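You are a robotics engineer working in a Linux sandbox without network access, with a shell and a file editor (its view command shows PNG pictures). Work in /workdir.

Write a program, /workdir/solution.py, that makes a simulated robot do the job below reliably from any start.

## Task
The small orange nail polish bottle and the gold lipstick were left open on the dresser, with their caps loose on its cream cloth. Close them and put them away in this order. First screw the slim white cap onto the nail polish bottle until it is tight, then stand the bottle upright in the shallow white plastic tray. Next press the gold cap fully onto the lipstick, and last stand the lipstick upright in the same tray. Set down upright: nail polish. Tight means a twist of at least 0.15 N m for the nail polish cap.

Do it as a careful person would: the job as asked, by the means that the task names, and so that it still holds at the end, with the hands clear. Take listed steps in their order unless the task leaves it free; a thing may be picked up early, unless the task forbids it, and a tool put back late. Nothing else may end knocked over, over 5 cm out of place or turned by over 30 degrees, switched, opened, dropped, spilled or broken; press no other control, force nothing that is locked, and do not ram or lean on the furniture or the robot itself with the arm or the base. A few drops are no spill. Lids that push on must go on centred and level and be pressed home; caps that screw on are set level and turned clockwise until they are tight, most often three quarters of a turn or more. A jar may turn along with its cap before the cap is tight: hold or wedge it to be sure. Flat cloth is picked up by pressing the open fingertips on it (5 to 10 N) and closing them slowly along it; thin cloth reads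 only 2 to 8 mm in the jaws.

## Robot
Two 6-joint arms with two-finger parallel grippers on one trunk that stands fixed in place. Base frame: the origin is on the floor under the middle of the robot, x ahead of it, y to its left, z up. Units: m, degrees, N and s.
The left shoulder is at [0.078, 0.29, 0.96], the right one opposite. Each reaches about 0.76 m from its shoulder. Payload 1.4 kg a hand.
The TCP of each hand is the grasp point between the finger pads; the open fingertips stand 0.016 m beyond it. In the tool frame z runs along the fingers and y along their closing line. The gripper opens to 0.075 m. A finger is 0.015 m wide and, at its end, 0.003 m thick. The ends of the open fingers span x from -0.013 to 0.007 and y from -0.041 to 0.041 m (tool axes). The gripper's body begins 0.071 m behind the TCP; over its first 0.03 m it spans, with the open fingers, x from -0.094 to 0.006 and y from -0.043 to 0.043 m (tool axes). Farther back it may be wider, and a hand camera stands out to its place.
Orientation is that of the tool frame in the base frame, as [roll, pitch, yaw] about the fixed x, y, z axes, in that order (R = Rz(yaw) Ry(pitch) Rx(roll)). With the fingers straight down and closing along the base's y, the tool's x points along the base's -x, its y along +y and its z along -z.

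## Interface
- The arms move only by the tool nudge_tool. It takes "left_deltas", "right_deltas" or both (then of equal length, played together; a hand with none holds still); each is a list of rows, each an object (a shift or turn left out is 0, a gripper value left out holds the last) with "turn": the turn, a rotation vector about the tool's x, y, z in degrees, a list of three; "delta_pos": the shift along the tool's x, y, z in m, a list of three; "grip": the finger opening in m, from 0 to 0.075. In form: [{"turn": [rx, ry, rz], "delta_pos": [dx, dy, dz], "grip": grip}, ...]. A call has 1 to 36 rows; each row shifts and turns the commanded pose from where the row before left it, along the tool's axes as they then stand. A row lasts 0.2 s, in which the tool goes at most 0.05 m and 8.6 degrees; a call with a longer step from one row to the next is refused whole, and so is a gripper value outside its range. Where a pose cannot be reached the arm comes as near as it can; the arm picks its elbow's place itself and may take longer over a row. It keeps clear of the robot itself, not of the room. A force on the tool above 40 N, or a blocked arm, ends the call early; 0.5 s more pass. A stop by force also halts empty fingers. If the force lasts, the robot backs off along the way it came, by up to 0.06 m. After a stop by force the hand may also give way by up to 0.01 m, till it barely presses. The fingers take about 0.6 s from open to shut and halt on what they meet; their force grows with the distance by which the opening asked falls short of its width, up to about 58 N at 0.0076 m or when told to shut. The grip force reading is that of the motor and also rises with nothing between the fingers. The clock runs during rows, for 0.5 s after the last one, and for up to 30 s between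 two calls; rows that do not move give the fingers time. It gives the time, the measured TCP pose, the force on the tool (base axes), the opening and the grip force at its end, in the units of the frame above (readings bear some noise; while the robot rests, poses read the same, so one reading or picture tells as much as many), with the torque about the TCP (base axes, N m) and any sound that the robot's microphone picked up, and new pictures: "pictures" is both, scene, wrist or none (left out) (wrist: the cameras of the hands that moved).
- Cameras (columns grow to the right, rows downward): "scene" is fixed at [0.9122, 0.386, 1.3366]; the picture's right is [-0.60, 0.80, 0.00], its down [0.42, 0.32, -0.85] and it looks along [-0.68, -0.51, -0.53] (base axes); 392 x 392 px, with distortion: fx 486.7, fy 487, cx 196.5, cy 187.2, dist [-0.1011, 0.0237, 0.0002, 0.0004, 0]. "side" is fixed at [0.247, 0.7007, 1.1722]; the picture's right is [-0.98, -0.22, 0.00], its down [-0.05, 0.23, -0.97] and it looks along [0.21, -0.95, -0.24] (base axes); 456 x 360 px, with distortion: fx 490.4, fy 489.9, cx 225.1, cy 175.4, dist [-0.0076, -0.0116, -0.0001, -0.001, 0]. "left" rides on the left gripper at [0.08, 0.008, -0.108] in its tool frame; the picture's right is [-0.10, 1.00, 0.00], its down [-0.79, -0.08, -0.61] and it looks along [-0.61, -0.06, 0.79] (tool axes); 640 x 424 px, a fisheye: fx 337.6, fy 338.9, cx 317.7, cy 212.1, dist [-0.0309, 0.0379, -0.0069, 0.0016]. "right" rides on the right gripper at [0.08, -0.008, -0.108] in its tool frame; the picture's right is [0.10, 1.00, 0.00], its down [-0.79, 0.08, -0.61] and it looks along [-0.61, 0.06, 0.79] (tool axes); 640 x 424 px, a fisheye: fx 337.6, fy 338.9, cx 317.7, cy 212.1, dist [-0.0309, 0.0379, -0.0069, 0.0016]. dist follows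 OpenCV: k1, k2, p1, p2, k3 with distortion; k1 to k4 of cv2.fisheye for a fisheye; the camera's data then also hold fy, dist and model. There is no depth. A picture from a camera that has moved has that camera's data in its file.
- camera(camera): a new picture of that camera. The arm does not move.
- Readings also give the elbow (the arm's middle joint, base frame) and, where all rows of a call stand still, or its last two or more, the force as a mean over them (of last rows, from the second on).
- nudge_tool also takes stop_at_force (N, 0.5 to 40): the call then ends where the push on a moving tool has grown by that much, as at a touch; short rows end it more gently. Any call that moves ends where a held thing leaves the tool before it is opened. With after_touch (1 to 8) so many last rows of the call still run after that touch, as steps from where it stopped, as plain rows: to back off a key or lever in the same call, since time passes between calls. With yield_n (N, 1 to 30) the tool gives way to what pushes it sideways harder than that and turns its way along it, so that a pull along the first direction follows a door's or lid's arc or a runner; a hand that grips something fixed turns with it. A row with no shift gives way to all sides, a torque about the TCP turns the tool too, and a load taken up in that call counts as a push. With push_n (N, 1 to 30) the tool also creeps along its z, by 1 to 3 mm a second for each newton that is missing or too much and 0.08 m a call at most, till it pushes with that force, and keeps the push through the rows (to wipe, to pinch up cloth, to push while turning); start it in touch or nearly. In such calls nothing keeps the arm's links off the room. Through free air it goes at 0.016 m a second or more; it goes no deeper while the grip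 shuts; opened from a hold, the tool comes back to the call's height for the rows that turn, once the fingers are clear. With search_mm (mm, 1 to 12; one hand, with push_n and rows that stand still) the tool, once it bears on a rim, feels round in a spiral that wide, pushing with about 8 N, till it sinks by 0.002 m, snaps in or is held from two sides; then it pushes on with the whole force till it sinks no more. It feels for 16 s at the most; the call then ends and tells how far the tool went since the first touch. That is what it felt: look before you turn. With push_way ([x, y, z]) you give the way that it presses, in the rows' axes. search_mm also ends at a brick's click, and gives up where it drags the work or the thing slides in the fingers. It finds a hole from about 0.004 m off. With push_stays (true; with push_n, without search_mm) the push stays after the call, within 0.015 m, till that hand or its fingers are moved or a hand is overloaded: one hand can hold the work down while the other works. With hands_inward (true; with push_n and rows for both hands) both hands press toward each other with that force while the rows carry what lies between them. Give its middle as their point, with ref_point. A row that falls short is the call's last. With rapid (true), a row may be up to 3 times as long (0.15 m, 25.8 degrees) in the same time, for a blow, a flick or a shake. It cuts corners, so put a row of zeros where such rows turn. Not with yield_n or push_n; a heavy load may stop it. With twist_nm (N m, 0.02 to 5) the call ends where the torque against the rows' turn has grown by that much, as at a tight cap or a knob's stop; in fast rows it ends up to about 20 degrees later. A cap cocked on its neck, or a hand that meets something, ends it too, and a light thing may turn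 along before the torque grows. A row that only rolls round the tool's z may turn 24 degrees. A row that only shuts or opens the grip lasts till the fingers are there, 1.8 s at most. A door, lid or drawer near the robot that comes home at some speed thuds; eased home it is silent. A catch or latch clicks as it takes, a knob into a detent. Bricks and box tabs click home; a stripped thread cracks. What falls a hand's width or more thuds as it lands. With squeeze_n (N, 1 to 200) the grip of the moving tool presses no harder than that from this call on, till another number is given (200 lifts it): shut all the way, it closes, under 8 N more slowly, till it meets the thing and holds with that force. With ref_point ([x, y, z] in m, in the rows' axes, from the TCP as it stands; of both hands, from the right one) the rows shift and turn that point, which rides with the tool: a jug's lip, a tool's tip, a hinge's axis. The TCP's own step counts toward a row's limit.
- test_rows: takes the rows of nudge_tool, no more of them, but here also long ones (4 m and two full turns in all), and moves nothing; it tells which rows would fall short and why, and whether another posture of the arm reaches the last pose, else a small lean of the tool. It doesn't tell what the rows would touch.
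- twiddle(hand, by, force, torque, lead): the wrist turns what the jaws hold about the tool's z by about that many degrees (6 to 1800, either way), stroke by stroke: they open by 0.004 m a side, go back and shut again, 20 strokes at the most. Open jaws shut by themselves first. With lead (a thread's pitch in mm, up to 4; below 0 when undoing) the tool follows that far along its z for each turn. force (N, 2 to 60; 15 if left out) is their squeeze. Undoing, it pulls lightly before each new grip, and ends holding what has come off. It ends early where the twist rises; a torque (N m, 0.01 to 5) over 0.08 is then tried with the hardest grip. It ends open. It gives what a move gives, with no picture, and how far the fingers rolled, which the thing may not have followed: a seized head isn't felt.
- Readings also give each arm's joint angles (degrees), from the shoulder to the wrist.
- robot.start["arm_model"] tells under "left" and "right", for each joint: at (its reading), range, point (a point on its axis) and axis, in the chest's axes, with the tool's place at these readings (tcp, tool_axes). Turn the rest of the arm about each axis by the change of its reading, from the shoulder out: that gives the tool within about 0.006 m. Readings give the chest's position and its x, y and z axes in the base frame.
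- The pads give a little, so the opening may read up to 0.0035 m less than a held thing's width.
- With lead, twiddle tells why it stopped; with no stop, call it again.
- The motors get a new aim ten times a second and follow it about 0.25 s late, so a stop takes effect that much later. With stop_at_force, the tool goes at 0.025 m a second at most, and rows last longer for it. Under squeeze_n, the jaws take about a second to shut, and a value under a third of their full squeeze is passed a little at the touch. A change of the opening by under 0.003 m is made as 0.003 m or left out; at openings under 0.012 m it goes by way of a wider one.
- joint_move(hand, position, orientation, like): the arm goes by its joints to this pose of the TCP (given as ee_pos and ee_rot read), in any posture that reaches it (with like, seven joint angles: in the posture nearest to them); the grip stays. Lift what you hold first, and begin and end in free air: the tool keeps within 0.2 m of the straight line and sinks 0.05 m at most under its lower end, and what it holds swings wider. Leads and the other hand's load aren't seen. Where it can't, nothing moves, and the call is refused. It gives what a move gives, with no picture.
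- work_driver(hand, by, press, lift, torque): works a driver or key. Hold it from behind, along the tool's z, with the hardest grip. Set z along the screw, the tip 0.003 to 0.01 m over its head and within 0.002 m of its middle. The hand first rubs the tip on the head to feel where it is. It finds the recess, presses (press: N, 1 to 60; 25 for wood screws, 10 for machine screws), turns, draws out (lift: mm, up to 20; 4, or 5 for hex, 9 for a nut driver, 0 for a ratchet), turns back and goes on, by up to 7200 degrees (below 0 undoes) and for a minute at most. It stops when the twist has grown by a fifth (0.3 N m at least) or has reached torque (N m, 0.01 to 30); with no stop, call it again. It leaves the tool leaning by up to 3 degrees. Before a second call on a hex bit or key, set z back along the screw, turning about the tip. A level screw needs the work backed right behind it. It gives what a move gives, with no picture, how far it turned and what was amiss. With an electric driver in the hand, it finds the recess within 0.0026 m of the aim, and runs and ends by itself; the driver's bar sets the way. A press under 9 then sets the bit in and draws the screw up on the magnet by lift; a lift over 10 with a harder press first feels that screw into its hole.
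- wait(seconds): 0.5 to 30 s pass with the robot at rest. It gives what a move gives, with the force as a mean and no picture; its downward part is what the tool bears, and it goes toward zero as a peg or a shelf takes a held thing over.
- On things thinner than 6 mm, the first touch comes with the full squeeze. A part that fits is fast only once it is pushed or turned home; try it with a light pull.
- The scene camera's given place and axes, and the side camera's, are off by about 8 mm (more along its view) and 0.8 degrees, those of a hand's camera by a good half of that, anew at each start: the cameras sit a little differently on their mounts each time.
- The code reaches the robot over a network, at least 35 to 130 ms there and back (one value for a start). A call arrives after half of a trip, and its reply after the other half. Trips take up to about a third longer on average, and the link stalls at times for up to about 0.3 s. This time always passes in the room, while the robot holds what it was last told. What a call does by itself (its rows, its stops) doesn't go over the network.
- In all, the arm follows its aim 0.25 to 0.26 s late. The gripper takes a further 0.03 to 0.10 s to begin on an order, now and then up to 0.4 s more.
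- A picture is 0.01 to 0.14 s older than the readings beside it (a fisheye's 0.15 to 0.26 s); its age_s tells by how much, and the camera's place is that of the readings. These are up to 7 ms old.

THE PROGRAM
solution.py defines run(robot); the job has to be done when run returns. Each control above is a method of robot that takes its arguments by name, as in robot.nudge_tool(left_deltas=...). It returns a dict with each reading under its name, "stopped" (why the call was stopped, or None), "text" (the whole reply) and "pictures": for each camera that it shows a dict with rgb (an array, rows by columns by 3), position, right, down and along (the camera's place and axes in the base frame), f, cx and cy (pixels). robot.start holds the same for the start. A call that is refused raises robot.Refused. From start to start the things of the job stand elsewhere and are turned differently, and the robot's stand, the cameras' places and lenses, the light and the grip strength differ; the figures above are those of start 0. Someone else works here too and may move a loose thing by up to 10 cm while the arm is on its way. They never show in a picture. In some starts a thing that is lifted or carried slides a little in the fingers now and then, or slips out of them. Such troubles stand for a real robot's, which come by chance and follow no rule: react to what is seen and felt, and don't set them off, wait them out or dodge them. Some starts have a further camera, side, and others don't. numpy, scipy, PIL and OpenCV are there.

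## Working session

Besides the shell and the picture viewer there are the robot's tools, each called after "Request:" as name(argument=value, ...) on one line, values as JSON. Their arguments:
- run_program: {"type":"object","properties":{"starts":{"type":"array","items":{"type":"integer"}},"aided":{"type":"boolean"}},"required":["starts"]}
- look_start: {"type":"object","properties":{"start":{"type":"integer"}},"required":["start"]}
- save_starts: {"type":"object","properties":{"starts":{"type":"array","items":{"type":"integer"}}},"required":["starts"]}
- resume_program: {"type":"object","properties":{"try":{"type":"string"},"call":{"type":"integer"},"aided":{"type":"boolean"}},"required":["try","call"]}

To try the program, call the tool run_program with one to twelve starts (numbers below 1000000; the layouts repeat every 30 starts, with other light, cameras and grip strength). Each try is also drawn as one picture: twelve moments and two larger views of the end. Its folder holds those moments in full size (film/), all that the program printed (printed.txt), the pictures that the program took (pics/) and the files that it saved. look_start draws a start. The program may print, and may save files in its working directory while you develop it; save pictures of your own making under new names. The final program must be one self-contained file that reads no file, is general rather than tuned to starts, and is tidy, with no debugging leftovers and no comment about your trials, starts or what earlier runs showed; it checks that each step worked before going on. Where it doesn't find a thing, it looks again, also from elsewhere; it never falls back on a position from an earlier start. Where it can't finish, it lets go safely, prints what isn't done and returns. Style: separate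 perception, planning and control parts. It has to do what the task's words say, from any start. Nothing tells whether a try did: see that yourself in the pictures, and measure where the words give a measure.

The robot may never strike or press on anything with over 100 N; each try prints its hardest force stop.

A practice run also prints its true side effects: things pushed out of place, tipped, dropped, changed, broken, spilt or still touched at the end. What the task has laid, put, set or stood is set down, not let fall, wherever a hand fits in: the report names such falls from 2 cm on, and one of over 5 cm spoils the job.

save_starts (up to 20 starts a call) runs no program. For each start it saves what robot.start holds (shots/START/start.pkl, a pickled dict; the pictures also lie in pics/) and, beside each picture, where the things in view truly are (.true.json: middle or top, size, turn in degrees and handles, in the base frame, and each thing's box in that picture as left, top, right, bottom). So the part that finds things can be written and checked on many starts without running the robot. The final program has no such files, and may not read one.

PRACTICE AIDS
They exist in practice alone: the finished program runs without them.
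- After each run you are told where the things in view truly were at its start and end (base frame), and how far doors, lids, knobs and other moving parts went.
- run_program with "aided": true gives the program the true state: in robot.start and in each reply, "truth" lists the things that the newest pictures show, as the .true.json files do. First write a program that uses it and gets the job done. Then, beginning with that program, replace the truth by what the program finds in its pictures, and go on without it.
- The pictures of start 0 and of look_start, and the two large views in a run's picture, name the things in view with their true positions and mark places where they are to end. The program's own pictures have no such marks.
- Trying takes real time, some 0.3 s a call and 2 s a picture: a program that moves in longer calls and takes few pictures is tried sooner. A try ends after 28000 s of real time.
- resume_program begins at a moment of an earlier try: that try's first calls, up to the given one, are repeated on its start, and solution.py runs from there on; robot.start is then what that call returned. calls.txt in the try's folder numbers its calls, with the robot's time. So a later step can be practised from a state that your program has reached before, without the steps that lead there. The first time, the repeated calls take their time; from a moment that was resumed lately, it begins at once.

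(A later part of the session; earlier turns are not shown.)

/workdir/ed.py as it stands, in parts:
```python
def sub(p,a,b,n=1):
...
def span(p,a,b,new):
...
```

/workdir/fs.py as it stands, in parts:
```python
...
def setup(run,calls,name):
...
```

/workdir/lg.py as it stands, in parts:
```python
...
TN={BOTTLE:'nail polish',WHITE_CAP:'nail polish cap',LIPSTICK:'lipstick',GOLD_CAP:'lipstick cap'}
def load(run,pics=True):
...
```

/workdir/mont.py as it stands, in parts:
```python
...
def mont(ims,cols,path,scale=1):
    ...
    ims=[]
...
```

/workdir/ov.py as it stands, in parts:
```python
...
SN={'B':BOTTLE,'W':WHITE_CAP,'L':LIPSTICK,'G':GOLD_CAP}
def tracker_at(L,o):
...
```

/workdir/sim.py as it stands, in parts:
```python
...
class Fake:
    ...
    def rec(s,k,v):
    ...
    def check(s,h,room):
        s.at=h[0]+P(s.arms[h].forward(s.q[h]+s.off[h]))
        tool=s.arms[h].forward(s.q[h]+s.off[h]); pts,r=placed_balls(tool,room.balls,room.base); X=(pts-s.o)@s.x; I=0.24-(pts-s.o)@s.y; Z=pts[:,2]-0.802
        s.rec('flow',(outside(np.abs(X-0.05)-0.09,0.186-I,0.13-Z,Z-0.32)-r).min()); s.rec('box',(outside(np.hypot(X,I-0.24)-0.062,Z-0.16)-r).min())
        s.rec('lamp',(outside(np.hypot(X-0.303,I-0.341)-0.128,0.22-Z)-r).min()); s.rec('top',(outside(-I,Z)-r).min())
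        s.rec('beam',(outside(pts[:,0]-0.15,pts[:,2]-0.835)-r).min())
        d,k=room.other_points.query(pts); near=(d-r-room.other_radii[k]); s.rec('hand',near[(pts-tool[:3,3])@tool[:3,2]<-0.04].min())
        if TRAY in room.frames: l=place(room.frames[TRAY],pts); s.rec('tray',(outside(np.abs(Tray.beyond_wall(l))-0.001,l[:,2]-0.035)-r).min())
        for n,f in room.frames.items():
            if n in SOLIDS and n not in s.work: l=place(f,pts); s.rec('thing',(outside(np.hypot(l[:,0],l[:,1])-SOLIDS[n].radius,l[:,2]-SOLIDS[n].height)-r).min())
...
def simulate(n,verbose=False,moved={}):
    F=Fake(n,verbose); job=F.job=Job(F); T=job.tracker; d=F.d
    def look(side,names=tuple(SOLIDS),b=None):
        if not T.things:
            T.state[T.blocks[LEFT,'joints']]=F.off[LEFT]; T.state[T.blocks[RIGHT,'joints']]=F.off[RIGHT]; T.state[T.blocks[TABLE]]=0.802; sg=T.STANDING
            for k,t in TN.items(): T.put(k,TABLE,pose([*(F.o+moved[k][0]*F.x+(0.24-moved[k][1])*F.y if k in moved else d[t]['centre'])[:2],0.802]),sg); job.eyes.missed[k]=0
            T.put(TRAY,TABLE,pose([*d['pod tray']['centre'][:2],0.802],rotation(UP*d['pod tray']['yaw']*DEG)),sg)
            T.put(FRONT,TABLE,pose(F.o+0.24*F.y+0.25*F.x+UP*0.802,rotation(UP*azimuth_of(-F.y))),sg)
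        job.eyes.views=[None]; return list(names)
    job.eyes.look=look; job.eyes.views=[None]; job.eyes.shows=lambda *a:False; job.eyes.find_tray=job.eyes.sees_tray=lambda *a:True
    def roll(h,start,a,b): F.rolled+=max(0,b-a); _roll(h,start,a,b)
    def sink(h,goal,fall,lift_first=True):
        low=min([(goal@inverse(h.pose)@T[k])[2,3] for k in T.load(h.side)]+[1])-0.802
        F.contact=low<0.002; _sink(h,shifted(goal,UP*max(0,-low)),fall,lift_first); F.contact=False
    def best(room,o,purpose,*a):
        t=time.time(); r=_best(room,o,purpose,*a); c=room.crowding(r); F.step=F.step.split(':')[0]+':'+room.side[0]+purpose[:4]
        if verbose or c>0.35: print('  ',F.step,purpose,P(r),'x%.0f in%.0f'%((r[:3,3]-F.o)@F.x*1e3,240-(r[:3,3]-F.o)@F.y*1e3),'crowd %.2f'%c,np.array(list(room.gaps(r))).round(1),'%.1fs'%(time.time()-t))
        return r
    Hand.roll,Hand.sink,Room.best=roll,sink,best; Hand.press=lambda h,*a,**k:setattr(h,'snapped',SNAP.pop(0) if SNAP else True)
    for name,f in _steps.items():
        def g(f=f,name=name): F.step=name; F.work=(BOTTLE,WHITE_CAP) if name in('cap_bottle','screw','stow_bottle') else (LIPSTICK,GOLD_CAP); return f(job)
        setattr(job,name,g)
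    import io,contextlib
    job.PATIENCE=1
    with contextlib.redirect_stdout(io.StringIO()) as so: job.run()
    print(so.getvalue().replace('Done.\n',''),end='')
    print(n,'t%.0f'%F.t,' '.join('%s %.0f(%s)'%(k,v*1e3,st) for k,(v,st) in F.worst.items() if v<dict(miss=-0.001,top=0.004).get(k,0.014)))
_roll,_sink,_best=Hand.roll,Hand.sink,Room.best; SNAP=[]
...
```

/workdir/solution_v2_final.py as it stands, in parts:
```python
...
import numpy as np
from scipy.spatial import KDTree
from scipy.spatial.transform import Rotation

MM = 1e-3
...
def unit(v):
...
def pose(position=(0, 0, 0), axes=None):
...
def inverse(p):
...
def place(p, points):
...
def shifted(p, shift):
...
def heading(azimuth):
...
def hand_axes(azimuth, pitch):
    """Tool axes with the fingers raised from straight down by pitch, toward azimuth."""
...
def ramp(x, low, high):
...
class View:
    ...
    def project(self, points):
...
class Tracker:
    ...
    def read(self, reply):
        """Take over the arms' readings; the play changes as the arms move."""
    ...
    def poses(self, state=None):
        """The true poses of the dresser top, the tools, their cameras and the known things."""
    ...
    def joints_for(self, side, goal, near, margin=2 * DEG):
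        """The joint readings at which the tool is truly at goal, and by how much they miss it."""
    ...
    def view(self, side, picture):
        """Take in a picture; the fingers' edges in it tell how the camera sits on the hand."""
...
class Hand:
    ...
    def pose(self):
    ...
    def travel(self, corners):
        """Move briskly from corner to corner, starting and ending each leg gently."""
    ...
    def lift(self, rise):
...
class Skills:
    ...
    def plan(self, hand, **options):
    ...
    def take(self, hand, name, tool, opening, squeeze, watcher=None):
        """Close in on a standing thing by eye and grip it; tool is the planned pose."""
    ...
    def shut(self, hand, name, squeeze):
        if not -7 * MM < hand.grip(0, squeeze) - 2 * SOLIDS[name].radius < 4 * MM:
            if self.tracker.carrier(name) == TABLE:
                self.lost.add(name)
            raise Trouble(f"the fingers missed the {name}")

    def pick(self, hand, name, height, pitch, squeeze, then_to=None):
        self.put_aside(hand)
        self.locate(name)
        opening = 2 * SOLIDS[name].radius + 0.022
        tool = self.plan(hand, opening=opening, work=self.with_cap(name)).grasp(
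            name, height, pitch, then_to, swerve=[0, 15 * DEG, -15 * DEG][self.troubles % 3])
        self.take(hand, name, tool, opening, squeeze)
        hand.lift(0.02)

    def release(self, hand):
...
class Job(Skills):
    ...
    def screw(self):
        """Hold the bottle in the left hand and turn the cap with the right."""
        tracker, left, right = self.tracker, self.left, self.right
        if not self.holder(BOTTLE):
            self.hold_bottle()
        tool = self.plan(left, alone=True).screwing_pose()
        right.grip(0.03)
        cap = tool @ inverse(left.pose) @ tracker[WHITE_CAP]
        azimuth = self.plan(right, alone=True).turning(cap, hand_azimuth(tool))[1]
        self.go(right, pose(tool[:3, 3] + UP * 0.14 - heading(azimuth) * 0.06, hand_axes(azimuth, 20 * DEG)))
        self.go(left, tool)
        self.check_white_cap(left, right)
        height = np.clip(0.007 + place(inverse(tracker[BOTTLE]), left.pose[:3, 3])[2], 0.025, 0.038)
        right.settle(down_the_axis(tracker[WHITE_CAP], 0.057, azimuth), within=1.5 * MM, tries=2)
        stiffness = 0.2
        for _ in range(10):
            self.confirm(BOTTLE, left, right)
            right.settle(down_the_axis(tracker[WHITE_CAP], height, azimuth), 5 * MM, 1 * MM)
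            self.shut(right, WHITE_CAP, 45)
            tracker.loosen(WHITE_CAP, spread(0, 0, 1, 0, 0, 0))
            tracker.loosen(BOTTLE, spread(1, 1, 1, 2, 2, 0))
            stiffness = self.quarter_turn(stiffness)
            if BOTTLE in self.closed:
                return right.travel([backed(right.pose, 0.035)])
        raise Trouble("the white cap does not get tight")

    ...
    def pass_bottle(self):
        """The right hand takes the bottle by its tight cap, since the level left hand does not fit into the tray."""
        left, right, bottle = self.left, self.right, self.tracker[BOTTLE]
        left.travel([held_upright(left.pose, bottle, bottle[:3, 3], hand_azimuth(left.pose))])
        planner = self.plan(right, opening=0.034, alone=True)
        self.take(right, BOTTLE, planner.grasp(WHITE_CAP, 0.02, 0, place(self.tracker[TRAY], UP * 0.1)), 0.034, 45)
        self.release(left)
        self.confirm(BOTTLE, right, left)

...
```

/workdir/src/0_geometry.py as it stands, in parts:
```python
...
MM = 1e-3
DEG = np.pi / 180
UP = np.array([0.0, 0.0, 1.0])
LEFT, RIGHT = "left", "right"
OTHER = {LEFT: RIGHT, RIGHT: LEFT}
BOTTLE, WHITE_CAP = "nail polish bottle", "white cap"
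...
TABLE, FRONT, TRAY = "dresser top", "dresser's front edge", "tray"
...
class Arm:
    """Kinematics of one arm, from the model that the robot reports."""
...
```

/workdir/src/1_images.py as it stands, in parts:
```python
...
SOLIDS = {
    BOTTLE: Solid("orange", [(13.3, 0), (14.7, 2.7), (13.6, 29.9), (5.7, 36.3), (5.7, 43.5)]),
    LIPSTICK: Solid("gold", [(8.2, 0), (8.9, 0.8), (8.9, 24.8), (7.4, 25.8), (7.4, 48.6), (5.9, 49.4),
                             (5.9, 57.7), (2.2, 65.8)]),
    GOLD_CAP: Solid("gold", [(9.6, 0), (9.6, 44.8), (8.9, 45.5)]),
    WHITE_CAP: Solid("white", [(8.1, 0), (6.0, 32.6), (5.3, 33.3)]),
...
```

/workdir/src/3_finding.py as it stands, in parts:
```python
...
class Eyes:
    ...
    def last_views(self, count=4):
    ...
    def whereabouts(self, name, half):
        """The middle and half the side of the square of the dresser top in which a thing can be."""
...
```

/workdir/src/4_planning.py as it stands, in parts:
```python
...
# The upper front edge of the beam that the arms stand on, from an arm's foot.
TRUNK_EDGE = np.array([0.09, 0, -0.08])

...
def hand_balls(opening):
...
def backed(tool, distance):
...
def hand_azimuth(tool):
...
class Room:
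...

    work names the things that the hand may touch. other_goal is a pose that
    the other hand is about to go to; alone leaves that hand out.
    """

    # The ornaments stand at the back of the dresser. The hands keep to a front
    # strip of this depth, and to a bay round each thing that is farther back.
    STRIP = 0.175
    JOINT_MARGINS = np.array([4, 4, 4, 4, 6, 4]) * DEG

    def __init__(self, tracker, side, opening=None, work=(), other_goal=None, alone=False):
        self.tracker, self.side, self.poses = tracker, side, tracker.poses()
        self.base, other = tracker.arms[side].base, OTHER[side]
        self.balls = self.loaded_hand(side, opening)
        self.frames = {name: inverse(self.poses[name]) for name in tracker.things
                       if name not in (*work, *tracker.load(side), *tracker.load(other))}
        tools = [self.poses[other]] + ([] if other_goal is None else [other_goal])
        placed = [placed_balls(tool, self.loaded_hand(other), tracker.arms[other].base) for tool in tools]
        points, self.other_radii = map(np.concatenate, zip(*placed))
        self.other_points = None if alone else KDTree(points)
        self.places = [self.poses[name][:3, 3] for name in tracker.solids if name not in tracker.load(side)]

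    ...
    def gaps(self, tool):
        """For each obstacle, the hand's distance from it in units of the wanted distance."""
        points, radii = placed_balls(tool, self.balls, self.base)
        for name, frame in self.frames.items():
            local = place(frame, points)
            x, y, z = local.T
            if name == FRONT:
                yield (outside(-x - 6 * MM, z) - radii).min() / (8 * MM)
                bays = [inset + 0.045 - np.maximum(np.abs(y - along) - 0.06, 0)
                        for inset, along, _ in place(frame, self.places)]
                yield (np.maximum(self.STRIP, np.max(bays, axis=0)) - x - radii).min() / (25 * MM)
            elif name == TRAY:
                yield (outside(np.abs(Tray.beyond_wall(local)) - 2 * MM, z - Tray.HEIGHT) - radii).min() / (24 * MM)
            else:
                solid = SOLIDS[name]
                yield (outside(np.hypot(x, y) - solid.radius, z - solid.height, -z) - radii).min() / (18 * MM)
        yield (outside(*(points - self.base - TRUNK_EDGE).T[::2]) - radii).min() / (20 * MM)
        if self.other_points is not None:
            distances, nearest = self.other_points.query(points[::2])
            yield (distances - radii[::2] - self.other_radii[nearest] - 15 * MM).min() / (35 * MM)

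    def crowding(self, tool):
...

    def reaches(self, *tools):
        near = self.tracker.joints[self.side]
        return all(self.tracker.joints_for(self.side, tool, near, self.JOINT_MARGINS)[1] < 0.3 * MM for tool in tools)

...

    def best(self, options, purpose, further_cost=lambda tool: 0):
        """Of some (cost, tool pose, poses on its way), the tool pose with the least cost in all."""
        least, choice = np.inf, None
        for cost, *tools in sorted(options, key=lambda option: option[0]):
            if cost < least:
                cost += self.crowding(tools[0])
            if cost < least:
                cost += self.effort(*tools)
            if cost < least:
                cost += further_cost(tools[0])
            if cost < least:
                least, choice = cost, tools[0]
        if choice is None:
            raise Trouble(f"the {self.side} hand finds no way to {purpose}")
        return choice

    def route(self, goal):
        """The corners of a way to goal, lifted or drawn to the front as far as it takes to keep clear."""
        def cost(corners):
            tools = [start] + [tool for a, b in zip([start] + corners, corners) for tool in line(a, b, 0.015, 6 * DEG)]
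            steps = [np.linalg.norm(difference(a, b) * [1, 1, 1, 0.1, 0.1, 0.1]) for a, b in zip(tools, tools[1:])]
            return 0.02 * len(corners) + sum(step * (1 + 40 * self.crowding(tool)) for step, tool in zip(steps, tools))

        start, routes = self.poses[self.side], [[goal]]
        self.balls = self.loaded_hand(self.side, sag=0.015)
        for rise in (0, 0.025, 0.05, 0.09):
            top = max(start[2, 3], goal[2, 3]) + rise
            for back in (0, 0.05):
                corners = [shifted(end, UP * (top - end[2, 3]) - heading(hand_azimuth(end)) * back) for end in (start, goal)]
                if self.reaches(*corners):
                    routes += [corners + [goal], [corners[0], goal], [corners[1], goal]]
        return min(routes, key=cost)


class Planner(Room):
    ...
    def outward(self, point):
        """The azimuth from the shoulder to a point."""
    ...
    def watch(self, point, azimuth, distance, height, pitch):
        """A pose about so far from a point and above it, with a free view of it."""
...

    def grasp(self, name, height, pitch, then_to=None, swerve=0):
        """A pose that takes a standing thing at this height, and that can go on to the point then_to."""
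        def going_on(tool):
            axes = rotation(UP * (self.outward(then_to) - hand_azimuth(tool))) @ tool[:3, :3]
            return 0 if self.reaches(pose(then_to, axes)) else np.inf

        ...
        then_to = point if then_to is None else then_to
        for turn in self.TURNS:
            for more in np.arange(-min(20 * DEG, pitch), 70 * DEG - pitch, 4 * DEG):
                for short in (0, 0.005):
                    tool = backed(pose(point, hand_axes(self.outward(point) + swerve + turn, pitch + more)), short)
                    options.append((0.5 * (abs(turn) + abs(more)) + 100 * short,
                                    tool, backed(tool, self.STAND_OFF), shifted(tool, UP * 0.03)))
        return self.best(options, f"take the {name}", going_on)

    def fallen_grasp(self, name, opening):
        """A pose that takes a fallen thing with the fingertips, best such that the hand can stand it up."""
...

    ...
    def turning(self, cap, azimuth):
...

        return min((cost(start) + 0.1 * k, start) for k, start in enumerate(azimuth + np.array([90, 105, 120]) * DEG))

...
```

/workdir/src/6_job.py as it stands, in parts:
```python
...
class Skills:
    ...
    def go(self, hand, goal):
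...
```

```bash
cd /workdir && cp -r src src_v3 && cat > p1.py <<'EOF'
from ed import *
sub('g','from scipy.spatial import KDTree\n','from scipy.spatial import KDTree\nfrom scipy.spatial.distance import cdist\n')
sub('p','TRUNK_EDGE = np.array([0.09, 0, -0.08])','TRUNK_EDGE = np.array([0.105, 0, -0.08])')
sub('p','''        points, self.other_radii = map(np.concatenate, zip(*placed))
        self.other_points = None if alone else KDTree(points)
''','''        points, radii = map(np.concatenate, zip(*placed))
        self.other_hand = None if alone else (KDTree(points), points[radii > 0], radii[radii > 0])
''')
sub('p','''        if self.other_points is not None:
            distances, nearest = self.other_points.query(points[::2])
            yield (distances - radii[::2] - self.other_radii[nearest] - 15 * MM).min() / (35 * MM)
''','''        if self.other_hand:
            cloud, centres, sizes = self.other_hand
            distances = np.minimum(cloud.query(points, distance_upper_bound=0.08)[0], (cdist(points, centres) - sizes).min(axis=1))
            yield ((distances - radii).min() - 15 * MM) / (30 * MM)
''')
span('p','    def reaches(self, *tools):','    def best(self','''    def strain(self, *tools):
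        """A cost for an arm that is nearly stretched at one of some poses; infinite if one is out of reach."""
        bend = np.inf
        for tool in tools:
            joints, miss = self.tracker.joints_for(self.side, tool, self.tracker.joints[self.side], self.JOINT_MARGINS)
            if miss > 0.3 * MM:
                return np.inf
            bend = min(bend, joints[2])
        return 0.5 * ramp(bend, 40 * DEG, 18 * DEG) ** 2

    def effort(self, *tools):
        """The arm's strain and the worst crowding at some poses."""
        strain = self.strain(*tools)
        return strain + max(map(self.crowding, tools)) if strain < np.inf else strain

''')
sub('p','JOINT_MARGINS = np.array([4, 4, 4, 4, 6, 4])','JOINT_MARGINS = np.array([4, 4, 16, 4, 6, 4])')
sub('p','if self.reaches(*corners):','if self.strain(*corners) < 0.25:')
sub('p','return 0 if self.reaches(pose(then_to, axes)) else np.inf','return self.strain(pose(then_to, axes))')
sub('p','def grasp(self, name, height, pitch, then_to=None, swerve=0):','def grasp(self, name, height, pitch, then_to=None, swerve=0, turns=TURNS):')
sub('p','''        for turn in self.TURNS:
            for more in''','''        for turn in turns:
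            for more in''')
sub('p','''                    options.append((0.5 * (abs(turn) + abs(more)) + 100 * short,
                                    tool, backed(tool, self.STAND_OFF), shifted(tool, UP * 0.03)))
''','''                    options.append((0.5 * (abs(turn) + abs(more)) + 100 * short, tool, backed(tool, self.STAND_OFF)))
''')
sub('p','''    def fallen_grasp(''','''    def takeover(self):
        """A pose that takes the bottle by its cap, from above and square to the hand that holds it."""
        swerve = hand_azimuth(self.poses[OTHER[self.side]]) + 85 * DEG - self.outward(self.poses[WHITE_CAP][:3, 3])
        return self.grasp(WHITE_CAP, 0.02, 0, place(self.poses[TRAY], UP * 0.1), swerve, self.TURNS[:4])

    def fallen_grasp(''')
sub('p','np.array([90, 105, 120])','np.array([90, 105, 75])')
sub('j','''        planner = self.plan(right, opening=0.034, alone=True)
        self.take(right, BOTTLE, planner.grasp(WHITE_CAP, 0.02, 0, place(self.tracker[TRAY], UP * 0.1)), 0.034, 45)
''','''        self.take(right, BOTTLE, self.plan(right, opening=0.034, alone=True).takeover(), 0.034, 45)
''')
sub('j','''        self.go(right, pose(tool[:3, 3] + UP * 0.14 - heading(azimuth) * 0.06, hand_axes(azimuth, 20 * DEG)))
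''','''        self.go(right, self.plan(right, other_goal=tool).watch(tool[:3, 3], azimuth, 0.06, 0.12, 20 * DEG))
''')
sub('j','''        self.take(hand, name, tool, opening, squeeze)
        hand.lift(0.02)
''','''        self.take(hand, name, tool, opening, squeeze)
        hand.travel([shifted(backed(hand.pose, 0.012), UP * 0.012)])
''')
sub('j','- 2 * SOLIDS[name].radius < 4 * MM','- 2 * SOLIDS[name].radius < 1.2 * MM')
s=open('sim.py').read()
s=s.replace("d,k=room.other_points.query(pts); near=(d-r-room.other_radii[k]);","cl,ce,sz=room.other_hand; near=np.minimum(cl.query(pts)[0],(cdist(pts,ce)-sz).min(1))-r; s.rec('elbow',s.q[h][2]/DEG/1e3);")
s=s.replace("dict(miss=-0.001,top=0.004)","dict(miss=-0.001,top=0.004,elbow=0.03,hand=0.012)")
open('sim.py','w').write(s)
EOF
python3 p1.py && export OMP_NUM_THREADS=1 && python3 -c "
from lg import *
st=pickle.load(open('shots/0/start.pkl','rb')); print(Arm(st,LEFT).limits/DEG, len(hand_balls(0.04)))" && (time python3 sim.py 28 21 v)
```

```text
[[-148.  173.]
 [ -88.  118.]
 [   2.  175.]
 [ -88.   88.]
 [   2.  178.]
 [-118.  118.]] 617
   survey:rrest rest (225 -205 1000 az30 p15) x-153 in69 crowd 0.00 [7.5 5.4] 0.0s
   survey:rlook look on (306 -85 972 az41 p20) x-10 in47 crowd 0.00 [11.4 19.6 13.1 20.   5.  19.1  2.9  8.1  4.6] 0.0s
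   cap_bottle:ltake take the white cap (555 159 828 az-16 p41) x339 in62 crowd 0.00 [ 5.2  8.1  3.9  5.1  1.2  4.2 11.5  7.5] 0.0s
   cap_bottle:lbrin bring the white cap to its place (449 40 906 az-34 p41) x179 in66 crowd 0.00 [5.7 9.5 2.7 9.8 5.3 8.4] 0.0s
   cap_bottle:rlook look on (363 -36 885 az41 p48) x65 in54 crowd 0.00 [ 5.5  8.1 14.7  1.4  8.5  2.6  4.1  1.2] 0.0s
   screw:lhold hold the bottle (447 47 817 az-72 p85) x183 in60 crowd 0.08 [5.  8.  1.2 0.7 5.8 9. ] 0.1s
   screw:rlook look on (329 -23 907 az28 p45) x52 in21 crowd 0.00 [ 6.9  6.7 10.3 16.6  2.5 11.1  4.3  3.8  1.2] 0.0s
   screw:loffe offer the cap (326 -60 880 az-79 p85) x23 in44 crowd 0.00 [10.5 15.3  1.2  3.3  4.4  5.4] 1.9s
   screw:rlook look on (268 -71 1000 az11 p20) x-26 in9 crowd 0.00 [16.2 22.2  6.1 22.6  3.7  8.7  1.1] 0.0s
   stow_bottle:rtake take the white cap (328 -67 924 az6 p0) x19 in50 crowd 0.00 [ 9.8 15.1  3.  13.3  1.2  8.4] 0.0s
   stow_bottle:rbrin bring the nail polish bottle to its place (343 -102 875 az35 p0) x4 in85 crowd 0.00 [ 7.5 14.5  1.3  1.7  1.2  8.2] 0.0s
   stow_bottle:llook look on (285 25 977 az-51 p30) x56 in-44 crowd 0.01 [13.8 18.   5.8 20.1  6.8  7.6  0.9] 0.0s
   stow_bottle:rbrin bring the nail polish bottle to its place (343 -102 875 az35 p0) x4 in85 crowd 0.00 [ 7.5 14.5  1.3  1.7  1.2  8.2  2.1] 0.0s
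   cap_lipstick:ltake take the gold cap (629 91 836 az-20 p53) x339 in163 crowd 0.00 [13.5 13.8  4.8  5.4  2.   0.9 15.2  4.2] 0.0s
   cap_lipstick:lbrin bring the gold cap to its place (549 -26 937 az-34 p53) x199 in184 crowd 0.00 [ 8.8  8.5  3.8 12.6  1.2 12.8] 0.0s
   cap_lipstick:rlook look on (406 -71 892 az17 p48) x69 in110 crowd 0.01 [3.6 2.7 7.4 1.6 9.2 0.9 5.  1.3] 0.1s
   press:rrest rest (225 -205 1000 az30 p15) x-153 in69 crowd 0.00 [10.5  9.7 20.4  7.2 22.7  1.8  7.5  6.7] 0.0s
   stow_lipstick:lbrin bring the lipstick to its place (391 -50 876 az-47 p53) x74 in85 crowd 0.00 [2.5 2.5 1.6 1.7 3.  5.3] 0.1s
   stow_lipstick:rlook look on (248 -129 957 az24 p30) x-81 in34 crowd 0.00 [ 6.8  5.9  4.5 17.2  3.3  6.1  1.8] 0.0s
   stow_lipstick:lbrin bring the lipstick to its place (391 -50 876 az-47 p53) x74 in85 crowd 0.00 [2.5 2.5 1.6 1.7 3.  5.3 3.2] 0.1s
   stow_lipstick:lrest rest (225 205 1000 az-30 p15) x147 in-211 crowd 0.00 [18.1 17.7 16.7 16.6 11.3 33.3 12.1  7.6  6.8] 0.0s
   stow_lipstick:rrest rest (225 -205 1000 az30 p15) x-153 in69 crowd 0.00 [10.5  9.7 13.  12.9  7.2 22.7  1.8  7.5  9.1] 0.0s
28 t223 
   survey:rrest rest (224 -205 1000 az30 p15) x-226 in7 crowd 0.00 [7.5 8.4] 0.0s
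   survey:rlook look on (411 -52 972 az35 p20) x13 in44 crowd 0.00 [12.  18.3 12.4 19.2  5.  19.1  3.  11.8  1.1] 0.0s
   cap_bottle:ltake take the white cap (644 177 828 az-12 p41) x339 in63 crowd 0.00 [ 3.8  8.   4.   4.9  1.2  4.2 15.9  6.6] 0.0s
   cap_bottle:lbrin bring the white cap to its place (579 66 906 az-24 p41) x213 in89 crowd 0.00 [ 4.3  7.5  3.8  9.8  4.1 13.9] 0.0s
   cap_bottle:rlook look on (489 -6 886 az39 p48) x99 in70 crowd 0.01 [ 5.5  6.1 12.9  1.4  8.5  2.1  9.7  0.9] 0.0s
   screw:lhold hold the bottle (575 72 817 az-57 p85) x214 in82 crowd 0.08 [ 4.3  6.2  2.4  0.7  5.  12.5] 0.0s
   screw:rlook look on (491 -16 907 az43 p45) x93 in79 crowd 0.00 [ 6.2  6.   6.2 13.2  2.3 11.1  1.6 10.6  1. ] 0.0s
   screw:loffe offer the cap (428 -33 880 az-54 p85) x38 in43 crowd 0.00 [10.2 16.4  1.1  6.3  4.4  6.1] 3.9s
   screw:rlook look on (379 -68 1000 az36 p20) x-21 in30 crowd 0.00 [15.1 21.6  6.1 22.6  3.6 12.3  1.1] 0.0s
   stow_bottle:rtake take the white cap (434 -37 925 az31 p12) x39 in50 crowd 0.00 [10.2 16.   3.  13.3  2.6 11.5] 0.0s
   stow_bottle:rbrin bring the nail polish bottle to its place (436 -86 875 az30 p12) x4 in84 crowd 0.00 [ 9.1 15.7  1.4  1.7  1.   9.9] 0.0s
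   stow_bottle:llook look on (340 47 957 az-42 p30) x39 in-76 crowd 0.00 [15.5 19.7  5.9 19.3  8.2  8.5  1.2] 0.0s
   stow_bottle:rbrin bring the nail polish bottle to its place (436 -86 875 az30 p12) x4 in84 crowd 0.00 [ 9.1 15.7  1.4  1.7  1.   9.9  3. ] 0.0s
   cap_lipstick:ltake take the gold cap (721 110 836 az-16 p53) x340 in165 crowd 0.01 [13.  13.4  4.6  5.2  2.   0.9 19.6  5.5] 0.1s
   cap_lipstick:lbrin bring the gold cap to its place (640 -7 937 az-28 p53) x199 in183 crowd 0.00 [ 8.2  7.8  3.6 12.6  1.1 16.8] 0.0s
   cap_lipstick:rlook look on (474 -78 891 az23 p48) x36 in107 crowd 0.00 [2.6 2.  9.  1.6 9.2 1.  8.2 2.1] 0.1s
   press:rrest rest (224 -205 1000 az30 p15) x-226 in7 crowd 0.00 [14.5 14.  24.4  9.1 22.7  4.2  7.5  8.7] 0.0s
   stow_lipstick:lbrin bring the lipstick to its place (482 -34 876 az-38 p53) x74 in84 crowd 0.00 [2.4 2.4 1.6 1.7 3.  9. ] 0.1s
   stow_lipstick:rlook look on (348 -127 957 az31 p30) x-86 in46 crowd 0.00 [ 6.8  5.9  4.4 17.2  3.   8.4  1.8] 0.0s
   stow_lipstick:lbrin bring the lipstick to its place (482 -34 876 az-38 p53) x74 in84 crowd 0.00 [2.4 2.4 1.6 1.7 3.  9.  3.1] 0.1s
   stow_lipstick:lrest rest (225 205 1000 az-30 p15) x79 in-267 crowd 0.00 [19.8 19.1 19.1 18.9 13.3 38.7 14.3  7.6  7.6] 0.0s
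   stow_lipstick:rrest rest (224 -205 1000 az30 p15) x-226 in7 crowd 0.00 [14.5 14.  17.4 17.2  9.1 22.7  4.2  7.5  9.1] 0.0s
21 t220 
real	0m33.150s
user	0m32.976s
sys	0m0.058s
```

```bash
cd /workdir && export OMP_NUM_THREADS=1 && (python3 sim.py $(seq 0 2 29) $(seq 1000 1009) > o1.txt 2>&1 &  python3 sim.py $(seq 1 2 29) $(seq 1010 1019) > o2.txt 2>&1; wait); cat o1.txt o2.txt | grep -v '^[0-9]* t[0-9]* $' | cut -c1-220
```

```text
2 t221 tray 10(cap_lipstick:rlook l(575 16 861 az-29 p53))
8 t222 flow 14(cap_lipstick:rlook l(555 -26 926 az-33 p54))
16 t225 flow 14(stow_lipstick:lbrin l(561 -25 887 az-33 p53))
18 t222 tray 11(cap_lipstick:rlook l(551 -58 861 az-36 p53))
22 t225 tray 12(cap_lipstick:rlook l(537 31 861 az-29 p53))
26 t220 flow 4(survey:rrest r(313 -234 1023 az1 p1))
1000 t216 tray 12(cap_lipstick:rlook l(541 -68 861 az-37 p53))
1001 t217 flow 4(cap_lipstick:rlook l(504 -129 923 az-44 p50))
   cap_lipstick:ltake take the gold cap (711 -5 838 az-25 p61) x338 in161 crowd 1.67 [14.2 14.7  2.8  6.  -0.3  1.  18.5  4.7] 2.3s
1005 t221 top -2(cap_lipstick:ltake l(711 -5 839 az-25 p61))
   cap_lipstick:ltake take the gold cap (700 -11 838 az-26 p61) x338 in161 crowd 1.67 [16.2 16.6  3.8  7.5 -0.3  1.  18.1  5.9] 2.3s
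1008 t220 top -2(cap_lipstick:ltake l(700 -11 839 az-26 p61))
7 t225 tray 11(cap_lipstick:rlook l(532 1 862 az-32 p53))
   screw:lhold hold the bottle (459 -6 817 az-90 p85) x163 in49 crowd 0.50 [ 5.8  8.5  0.4  0.7  6.2 12.4] 0.1s
13 t223 tray 10(screw:rlook l(459 -6 817 az-90 p85))
25 t222 flow 7(cap_lipstick:rlook l(526 -51 925 az-37 p50)) tray 11(stow_lipstick:lbrin l(521 -47 887 az-37 p49))
1010 t224 flow -3(survey:rrest r(309 -141 1027 az4 p7))
   screw:lhold hold the bottle (467 -26 817 az-94 p85) x166 in39 crowd 0.51 [ 4.4  8.8  0.3  0.7  5.3 12.9] 0.1s
1011 t222 tray 9(screw:rlook l(467 -26 817 az-94 p85))
1012 t220 elbow 26(cap_lipstick:ltake l(702 1 836 az-25 p57))
1013 t219 flow 10(cap_lipstick:rlook l(517 -34 926 az-36 p50))
1014 t223 flow -5(cap_lipstick:rlook l(564 -20 927 az-32 p54)) tray 6(cap_lipstick:rlook l(561 -19 861 az-32 p53))
1015 t220 tray 12(cap_lipstick:rlook l(534 -48 861 az-36 p53))
1016 t218 flow -11(survey:rrest r(317 -226 1019 az1 p3))
1017 t226 flow 12(cap_lipstick:rlook l(609 29 926 az-26 p54))
```

```bash
cd /workdir && export OMP_NUM_THREADS=1 && python3 - <<'EOF'
from ed import *
sub('p','[4, 4, 16, 4, 6, 4]','[4, 4, 9, 4, 6, 4]')
sub('p','return 0.5 * ramp(bend, 40 * DEG, 18 * DEG) ** 2','return ramp(bend, 40 * DEG, 10 * DEG) ** 2')
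EOF
python3 sim.py 1005 1008 | cut -c1-200; cat sh.py; cat ov.py | head -30; for n in 217 219 220; do echo == $n; grep -n -E "INJECT|search|get_clear|stand_up|fallen" runs/031_start$n/trace.txt | cut -c1-170 | head -24; done
```

```text
   cap_lipstick:ltake take the gold cap (711 -5 838 az-25 p61) x338 in161 crowd 1.67 [14.2 14.7  2.8  6.  -0.3  1.  18.5  4.7] 2.3s
1005 t221 top -2(cap_lipstick:ltake l(711 -5 839 az-25 p61))
1008 t222 elbow 14(cap_lipstick:ltake l(700 -11 839 az-26 p57))
# usage: sh.py run cols scale crop calls...
from lg import *
from mont import mont
L=load(sys.argv[1]); cols=int(sys.argv[2]); sc=float(sys.argv[3]); crop=sys.argv[4]; ims=[]
by={l[0]:l for l in L}
for n in sys.argv[5:]:
    for c,p in by[int(n)][3]['pictures'].items():
        im=p['rgb']
        if c in('left','right'):
            im=im[::-1,::-1]
            if crop!='-': x0,y0,x1,y1=map(int,crop.split(',')); im=im[y0:y1,x0:x1]
        im=cv2.resize(np.ascontiguousarray(im),None,fx=sc,fy=sc,interpolation=cv2.INTER_CUBIC if sc>=1 else cv2.INTER_AREA)
        cv2.putText(im,f'{n} {c}',(3,14),0,0.5,(255,255,0),1); ims.append(im)
mont(ims,cols,'pics/a.png')
# usage: ov.py run cols size scale names calls...   (replays view+follow from the logged tracker state)
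from lg import *
from mont import mont
import copy
SN={'B':BOTTLE,'W':WHITE_CAP,'L':LIPSTICK,'G':GOLD_CAP}
def tracker_at(L,o):
    T=Tracker.__new__(Tracker); T.__dict__.update(copy.deepcopy(o['tracker'])); T.arms={h:Arm(L[0][3],h) for h in(LEFT,RIGHT)}; return T
if __name__=='__main__':
    L=load(sys.argv[1]); cols,size=int(sys.argv[2]),int(sys.argv[3]); sc=float(sys.argv[4]); names=[SN[c] for c in sys.argv[5] if c in SN]; ims=[]; by={l[0]:l for l in L}
    for n in sys.argv[6:]:
        n=min(k for k in by if k>=int(n) and 'tracker' in by[k][3]); o=by[n][3]; (h,p),=o['pictures'].items(); T=tracker_at(L,o); v=T.view(h,p); m=T.follow(v,T.solids)
        print(n,h,{k:round(float(x),2) for k,x in m.items()})
        im=overlay(T,v,names,None if names else (320,212),sc,size); cv2.putText(im,f'{n} {h}',(3,14),0,0.5,(255,255,0),1); ims.append(im)
    mont(ims,cols,'pics/a.png')
== 217
6:[3]    search B 1 0.83 [504.  98. 837.] az0 tilt0 true [[0.504, 0.094, 0.824], 0, 3]
8:[3]    search L 1 0.96 [509.   7. 815.] az0 tilt0 true [[0.532, 0.001, 0.835], 0, 3]
10:[3]    search G 1 1.02 [623. 129. 816.] az0 tilt0 true [[0.648, 0.121, 0.824], 0, 3]
14:[5]    search W 2 1.00 [572. 180. 810.] az0 tilt0 true [[0.574, 0.188, 0.818], 0, 5]
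196:[188] == get_clear cpu 21
200:[190] == get_clear cpu 21
210:[196]    search B 2 0.00 None None true [[0.381, -0.115, 0.829], 61, 196]
213:[198]    search B 3 0.81 [ 380. -127.  819.] az-131 tilt65 true [[0.381, -0.115, 0.829], 61, 198]
215:[198] == stand_up cpu 26
216:[198]    plan r take the fallen nail polish bottle (382 -122 827 az49 p16) crowd 0.86 [ 4.4 13.   0.2  1.3  0.6  8.9]
217:[198]    plan l take the fallen nail polish bottle (381 -120 830 az-131 p26) crowd 0.61 [ 5.5 13.7  0.2  1.3  0.9  6.7]
232:[216] == get_clear cpu 31
235:[217] == get_clear cpu 32
241:[223] == get_clear cpu 33
245:[226] == get_clear cpu 33
251:[231] == get_clear cpu 34
255:[234] == get_clear cpu 34
261:[239] == get_clear cpu 35
265:[242] == get_clear cpu 36
271:[247] == get_clear cpu 37
275:[250] == get_clear cpu 38
281:[255] == get_clear cpu 39
285:[258] == get_clear cpu 39
291:[263] == get_clear cpu 40
== 219
7:[3]    search B 1 0.76 [509.  39. 822.] az0 tilt0 true [[0.49, 0.057, 0.824], 0, 3]
9:[3]    search L 1 0.98 [575.  -9. 820.] az0 tilt0 true [[0.586, -0.004, 0.835], 0, 3]
11:[3]    search G 1 0.99 [632. 104. 826.] az0 tilt0 true [[0.661, 0.116, 0.824], 0, 3]
15:[5]    search W 2 1.01 [563. 177. 804.] az0 tilt0 true [[0.584, 0.181, 0.818], 0, 5]
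189:[162] == get_clear cpu 22
191:[164] == get_clear cpu 22
202:[173] INJECTED DROP ('nail polish bottle', 'right', 0, 0.6)
203:[173] == get_clear cpu 24
207:[175] == get_clear cpu 24
217:[181]    search B 2 0.00 None None true [[0.375, -0.085, 0.828], 0, 181]
220:[183]    search B 3 0.62 [371. -69. 825.] az72 tilt25 true [[0.375, -0.085, 0.828], 0, 183]
223:[185]    search B 3 0.63 [369. -69. 825.] az96 tilt25 true [[0.375, -0.085, 0.828], 0, 185]
226:[187]    search B 3 0.62 [369. -69. 825.] az96 tilt25 true [[0.375, -0.085, 0.828], 0, 187]
229:[189]    search B 3 0.67 [372. -69. 826.] az86 tilt45 true [[0.375, -0.085, 0.828], 0, 189]
237:[192]    search B 3 0.52 [372. -72. 826.] az72 tilt25 true [[0.375, -0.085, 0.828], 0, 192]
240:[194]    search B 3 0.48 [369. -75. 826.] az-115 tilt45 true [[0.375, -0.085, 0.828], 0, 194]
243:[196]    search B 3 0.38 [369. -78. 826.] az168 tilt25 true [[0.375, -0.085, 0.828], 0, 196]
244:[196] == get_clear cpu 43
247:[197] == get_clear cpu 43
257:[203]    search B 2 0.00 None None true [[0.375, -0.085, 0.828], 0, 203]
260:[205]    search B 3 0.62 [369. -69. 826.] az72 tilt25 true [[0.375, -0.085, 0.828], 0, 205]
263:[207]    search B 3 0.64 [366. -66. 826.] az96 tilt25 true [[0.375, -0.085, 0.828], 0, 207]
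266:[209]    search B 3 0.63 [366. -69. 826.] az96 tilt25 true [[0.375, -0.085, 0.828], 0, 209]
269:[211]    search B 3 0.66 [369. -66. 826.] az48 tilt25 true [[0.375, -0.085, 0.828], 0, 211]
== 220
6:[3]    search B 1 0.89 [497.  48. 822.] az0 tilt0 true [[0.493, 0.047, 0.824], 0, 3]
8:[3]    search L 1 0.99 [542. -39. 831.] az0 tilt0 true [[0.556, -0.039, 0.835], 0, 3]
10:[3]    search G 1 1.04 [647.  66. 818.] az0 tilt0 true [[0.653, 0.072, 0.824], 0, 3]
14:[5]    search W 2 0.96 [569. 135. 819.] az0 tilt0 true [[0.576, 0.136, 0.818], 0, 5]
75:[63] INJECTED DROP ('nail polish bottle', 'left', 0, 0.7)
76:[63] == get_clear cpu 13
79:[64] == get_clear cpu 13
90:[71]    search B 2 0.76 [425. -71. 817.] az100 tilt90 true [[0.426, -0.079, 0.819], 93, 71]
92:[71] == stand_up cpu 16
93:[71]    plan r take the fallen nail polish bottle (424 -75 832 az98 p12) crowd 0.26 [ 5.6 12.4  0.5  1.4  0.9 10.6]
94:[71]    plan l take the fallen nail polish bottle (425 -73 832 az73 p12) crowd 0.28 [ 4.8 10.   0.5  1.4  2.5 11.3]
110:[88] == get_clear cpu 21
113:[89] == get_clear cpu 21
124:[96]    search B 2 0.22 [423. -39. 824.] az-175 tilt65 true [[0.4, -0.047, 0.819], 93, 96]
127:[98]    search B 3 0.61 [408. -38. 827.] az72 tilt45 true [[0.4, -0.047, 0.819], 93, 98]
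130:[100]    search B 3 0.54 [405. -45. 823.] az55 tilt65 true [[0.4, -0.047, 0.819], 93, 100]
133:[102]    search B 3 0.59 [405. -51. 815.] az-130 tilt90 true [[0.4, -0.047, 0.819], 93, 102]
136:[104]    search B 3 0.56 [402. -51. 815.] az-120 tilt90 true [[0.4, -0.047, 0.819], 93, 104]
144:[107]    search B 3 0.67 [405. -51. 815.] az-130 tilt90 true [[0.4, -0.047, 0.819], 93, 107]
147:[109]    search B 3 0.79 [402. -45. 815.] az-130 tilt90 true [[0.4, -0.047, 0.819], 93, 109]
149:[109] == stand_up cpu 37
150:[109]    plan r take the fallen nail polish bottle (403 -43 827 az50 p10) crowd 0.47 [ 4.6 10.5  0.3  1.3  3.6  9. ]
151:[109]    plan l take the fallen nail polish bottle (404 -42 826 az-130 p0) crowd 0.46 [ 6.  10.7  0.3  1.3  1.7  8.5]
178:[141] == get_clear cpu 44
```

```bash
cd /workdir && export OMP_NUM_THREADS=1 && cat > fc.py <<'EOF'
# crops round the true place of a thing: fc.py NAME RUN:calls,... ...
from lg import *
from mont import mont
from ov import SN,tracker_at
name=SN[sys.argv[1]]; ims=[]
for a in sys.argv[2:]:
    r,cs=a.split(':'); L=load(r); by={l[0]:l for l in L}
    for n in cs.split(','):
        o=by[int(n)][3]; (h,p),=o['pictures'].items(); T=tracker_at(L,o); v=T.view(h,p)
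        t=[t for k in range(int(n)+1) for t in by[k][3].get('truth') or [] if t['name']==TN[name] and 'centre' in t][-1]
        c=v.project(np.array(t['centre'])); s=2.0; z=120
        im=cv2.warpAffine(p['rgb'],np.array([[s,0,-(c[0]-z/2)*s],[0,s,-(c[1]-z/2)*s]]),(int(z*s),int(z*s)),flags=cv2.INTER_CUBIC)[::-1,::-1].copy()
        cv2.putText(im,f'{r[-3:]} {n} {h[0]}',(3,14),0,0.5,(255,255,0),1); ims.append(im)
mont(ims,6,'pics/a.png')
EOF
python3 fc.py B 031_start217:194,196,198 031_start219:181,183,185,187,189,192,194,196 031_start220:69,71,98,100,102,104,107,109
```

```text
(no output)
```

View /workdir/pics/a.png

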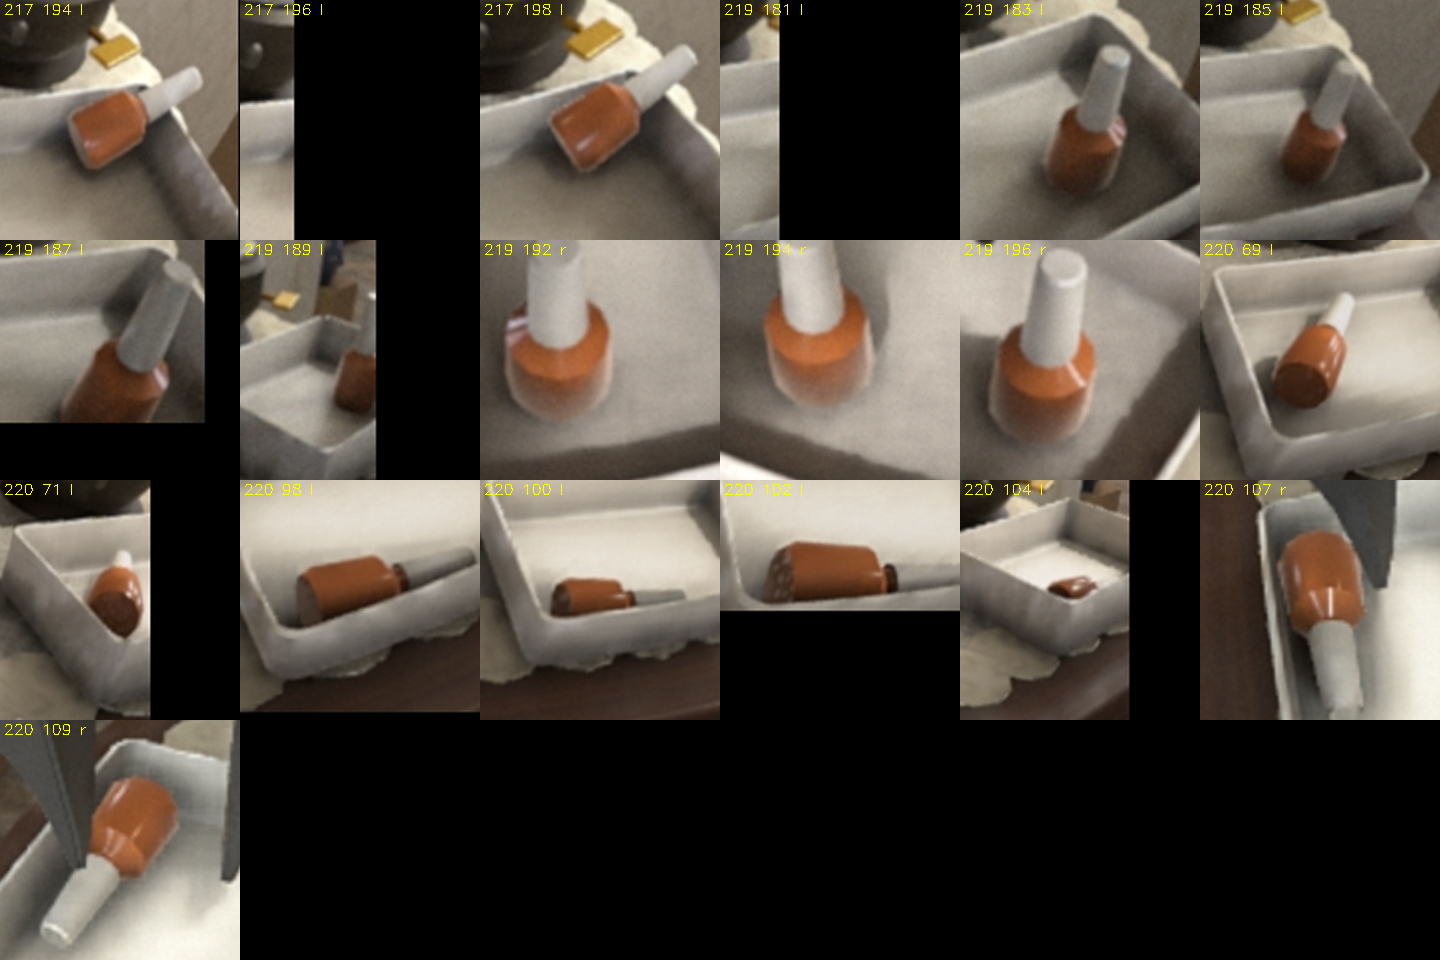

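```bash
cd /workdir && export OMP_NUM_THREADS=1 && for n in 213 214 215 216 218; do echo == $n; grep -E "INJECT|search" runs/031_start$n/trace.txt | tail -n +5 | cut -c1-170 | head -8; done
cat > f2.py <<'EOF'
from fs import *
CASES=[('217','B',[194,196,198]),('219','B',[179,181,183]),('219','B',[181,183,185]),('219','B',[183,185,187]),('219','B',[189,192]),('219','B',[192,194,196]),('220','B',[69,71]),('220','B',[94,96,98]),('220','B',[98,100,102]),('220','B',[104,107,109])]
if __name__=='__main__':
  out=[]
  for r,k,calls in CASES:
    name=SN[k]; E,tr=setup('031_start'+r,calls,name); T=E.tracker; views=E.last_views(3)
    load_=T.load(name); known=[(o,T[o]) for o in T.things if o not in (FRONT,name,*load_)]; riders=[(cap,inverse(T[name])@T[cap]) for cap in load_]
    c=np.array(tr[TN[name]]['centre']); ax=unit(np.array(tr[TN[WHITE_CAP]]['centre'])-c) if TN[WHITE_CAP] in tr else UP*0
    out.append((r,name,calls,views,known,riders,E.whereabouts(name,0.18),c,ax,T[TRAY],T.table_height))
    print(r,calls,c,ax,'table %.4f'%T.table_height,'tray d',(T[TRAY][:3,3]-tr['pod tray']['centre'])*1e3,riders[0][1][2,3])
  for o in out:
    for v in o[3]: v.__class__=type('V',(),{}) if 0 else v.__class__
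  pickle.dump([(*o[:3],[v.__dict__ for v in o[3]],*o[4:]) for o in out],open('/tmp/cases.pkl','wb'))
EOF
python3 f2.py
```

```text
== 213
[30] INJECTED DROP ('white cap', 'left', 0, 0.5)
[38]    search W 2 1.01 [543.  11. 815.] az0 tilt0 true [[0.553, 0.014, 0.818], 0, 38]
== 214
[29] INJECTED DROP ('white cap', 'left', 0, 0.75)
[37]    search W 2 1.05 [535. 147. 808.] az10 tilt90 true [[0.541, 0.141, 0.809], 94, 37]
== 215
[187] INJECTED DROP ('gold cap', 'left', 0, 0.4)
[196]    search G 2 1.03 [625.  38. 824.] az0 tilt0 true [[0.631, 0.039, 0.824], 0, 196]
== 216
[212] INJECTED DROP ('gold cap', 'left', 0, 0.65)
[221]    search G 2 1.03 [615.  24. 821.] az0 tilt0 true [[0.627, 0.027, 0.824], 0, 221]
== 218
[254] INJECTED DROP ('lipstick', 'left', 0, 0.8)
[262]    search L 2 0.97 [454.   1. 829.] az0 tilt0 true [[0.455, -0.001, 0.835], 0, 262]
217 [194, 196, 198] [ 0.38 -0.12  0.83] [-0.58 -0.65  0.49] table 0.7963 tray d [ -0.3   -4.69 -23.24] 0.036933798108294
219 [179, 181, 183] [ 0.38 -0.09  0.83] [0. 0. 1.] table 0.7993 tray d [ -0.6    3.79 -21.17] 0.036808763556425594
219 [181, 183, 185] [ 0.38 -0.09  0.83] [0. 0. 1.] table 0.7994 tray d [ -0.75   4.19 -21.03] 0.03681987830634437
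219 [183, 185, 187] [ 0.38 -0.09  0.83] [0. 0. 1.] table 0.7995 tray d [ -0.76   4.24 -20.9 ] 0.0368225750443435
219 [189, 192] [ 0.38 -0.09  0.83] [0. 0. 1.] table 0.7999 tray d [ -1.06   4.95 -20.38] 0.03684230851605519
219 [192, 194, 196] [ 0.38 -0.09  0.83] [0. 0. 1.] table 0.7999 tray d [ -0.84   5.07 -20.38] 0.03684668461663687
220 [69, 71] [ 0.43 -0.08  0.82] [ 0.15 -0.99 -0.03] table 0.8018 tray d [  1.15  -3.3  -18.1 ] 0.039496444065225345
220 [94, 96, 98] [ 0.4  -0.05  0.82] [-0.66 -0.75 -0.03] table 0.8011 tray d [  1.63  -8.88 -18.66] 0.039505649891951156
220 [98, 100, 102] [ 0.4  -0.05  0.82] [-0.66 -0.75 -0.03] table 0.8004 tray d [  1.74  -9.1  -19.34] 0.039511722259497395
220 [104, 107, 109] [ 0.4  -0.05  0.82] [-0.66 -0.75 -0.03] table 0.8004 tray d [  2.06  -8.53 -19.25] 0.039524139035523875
```

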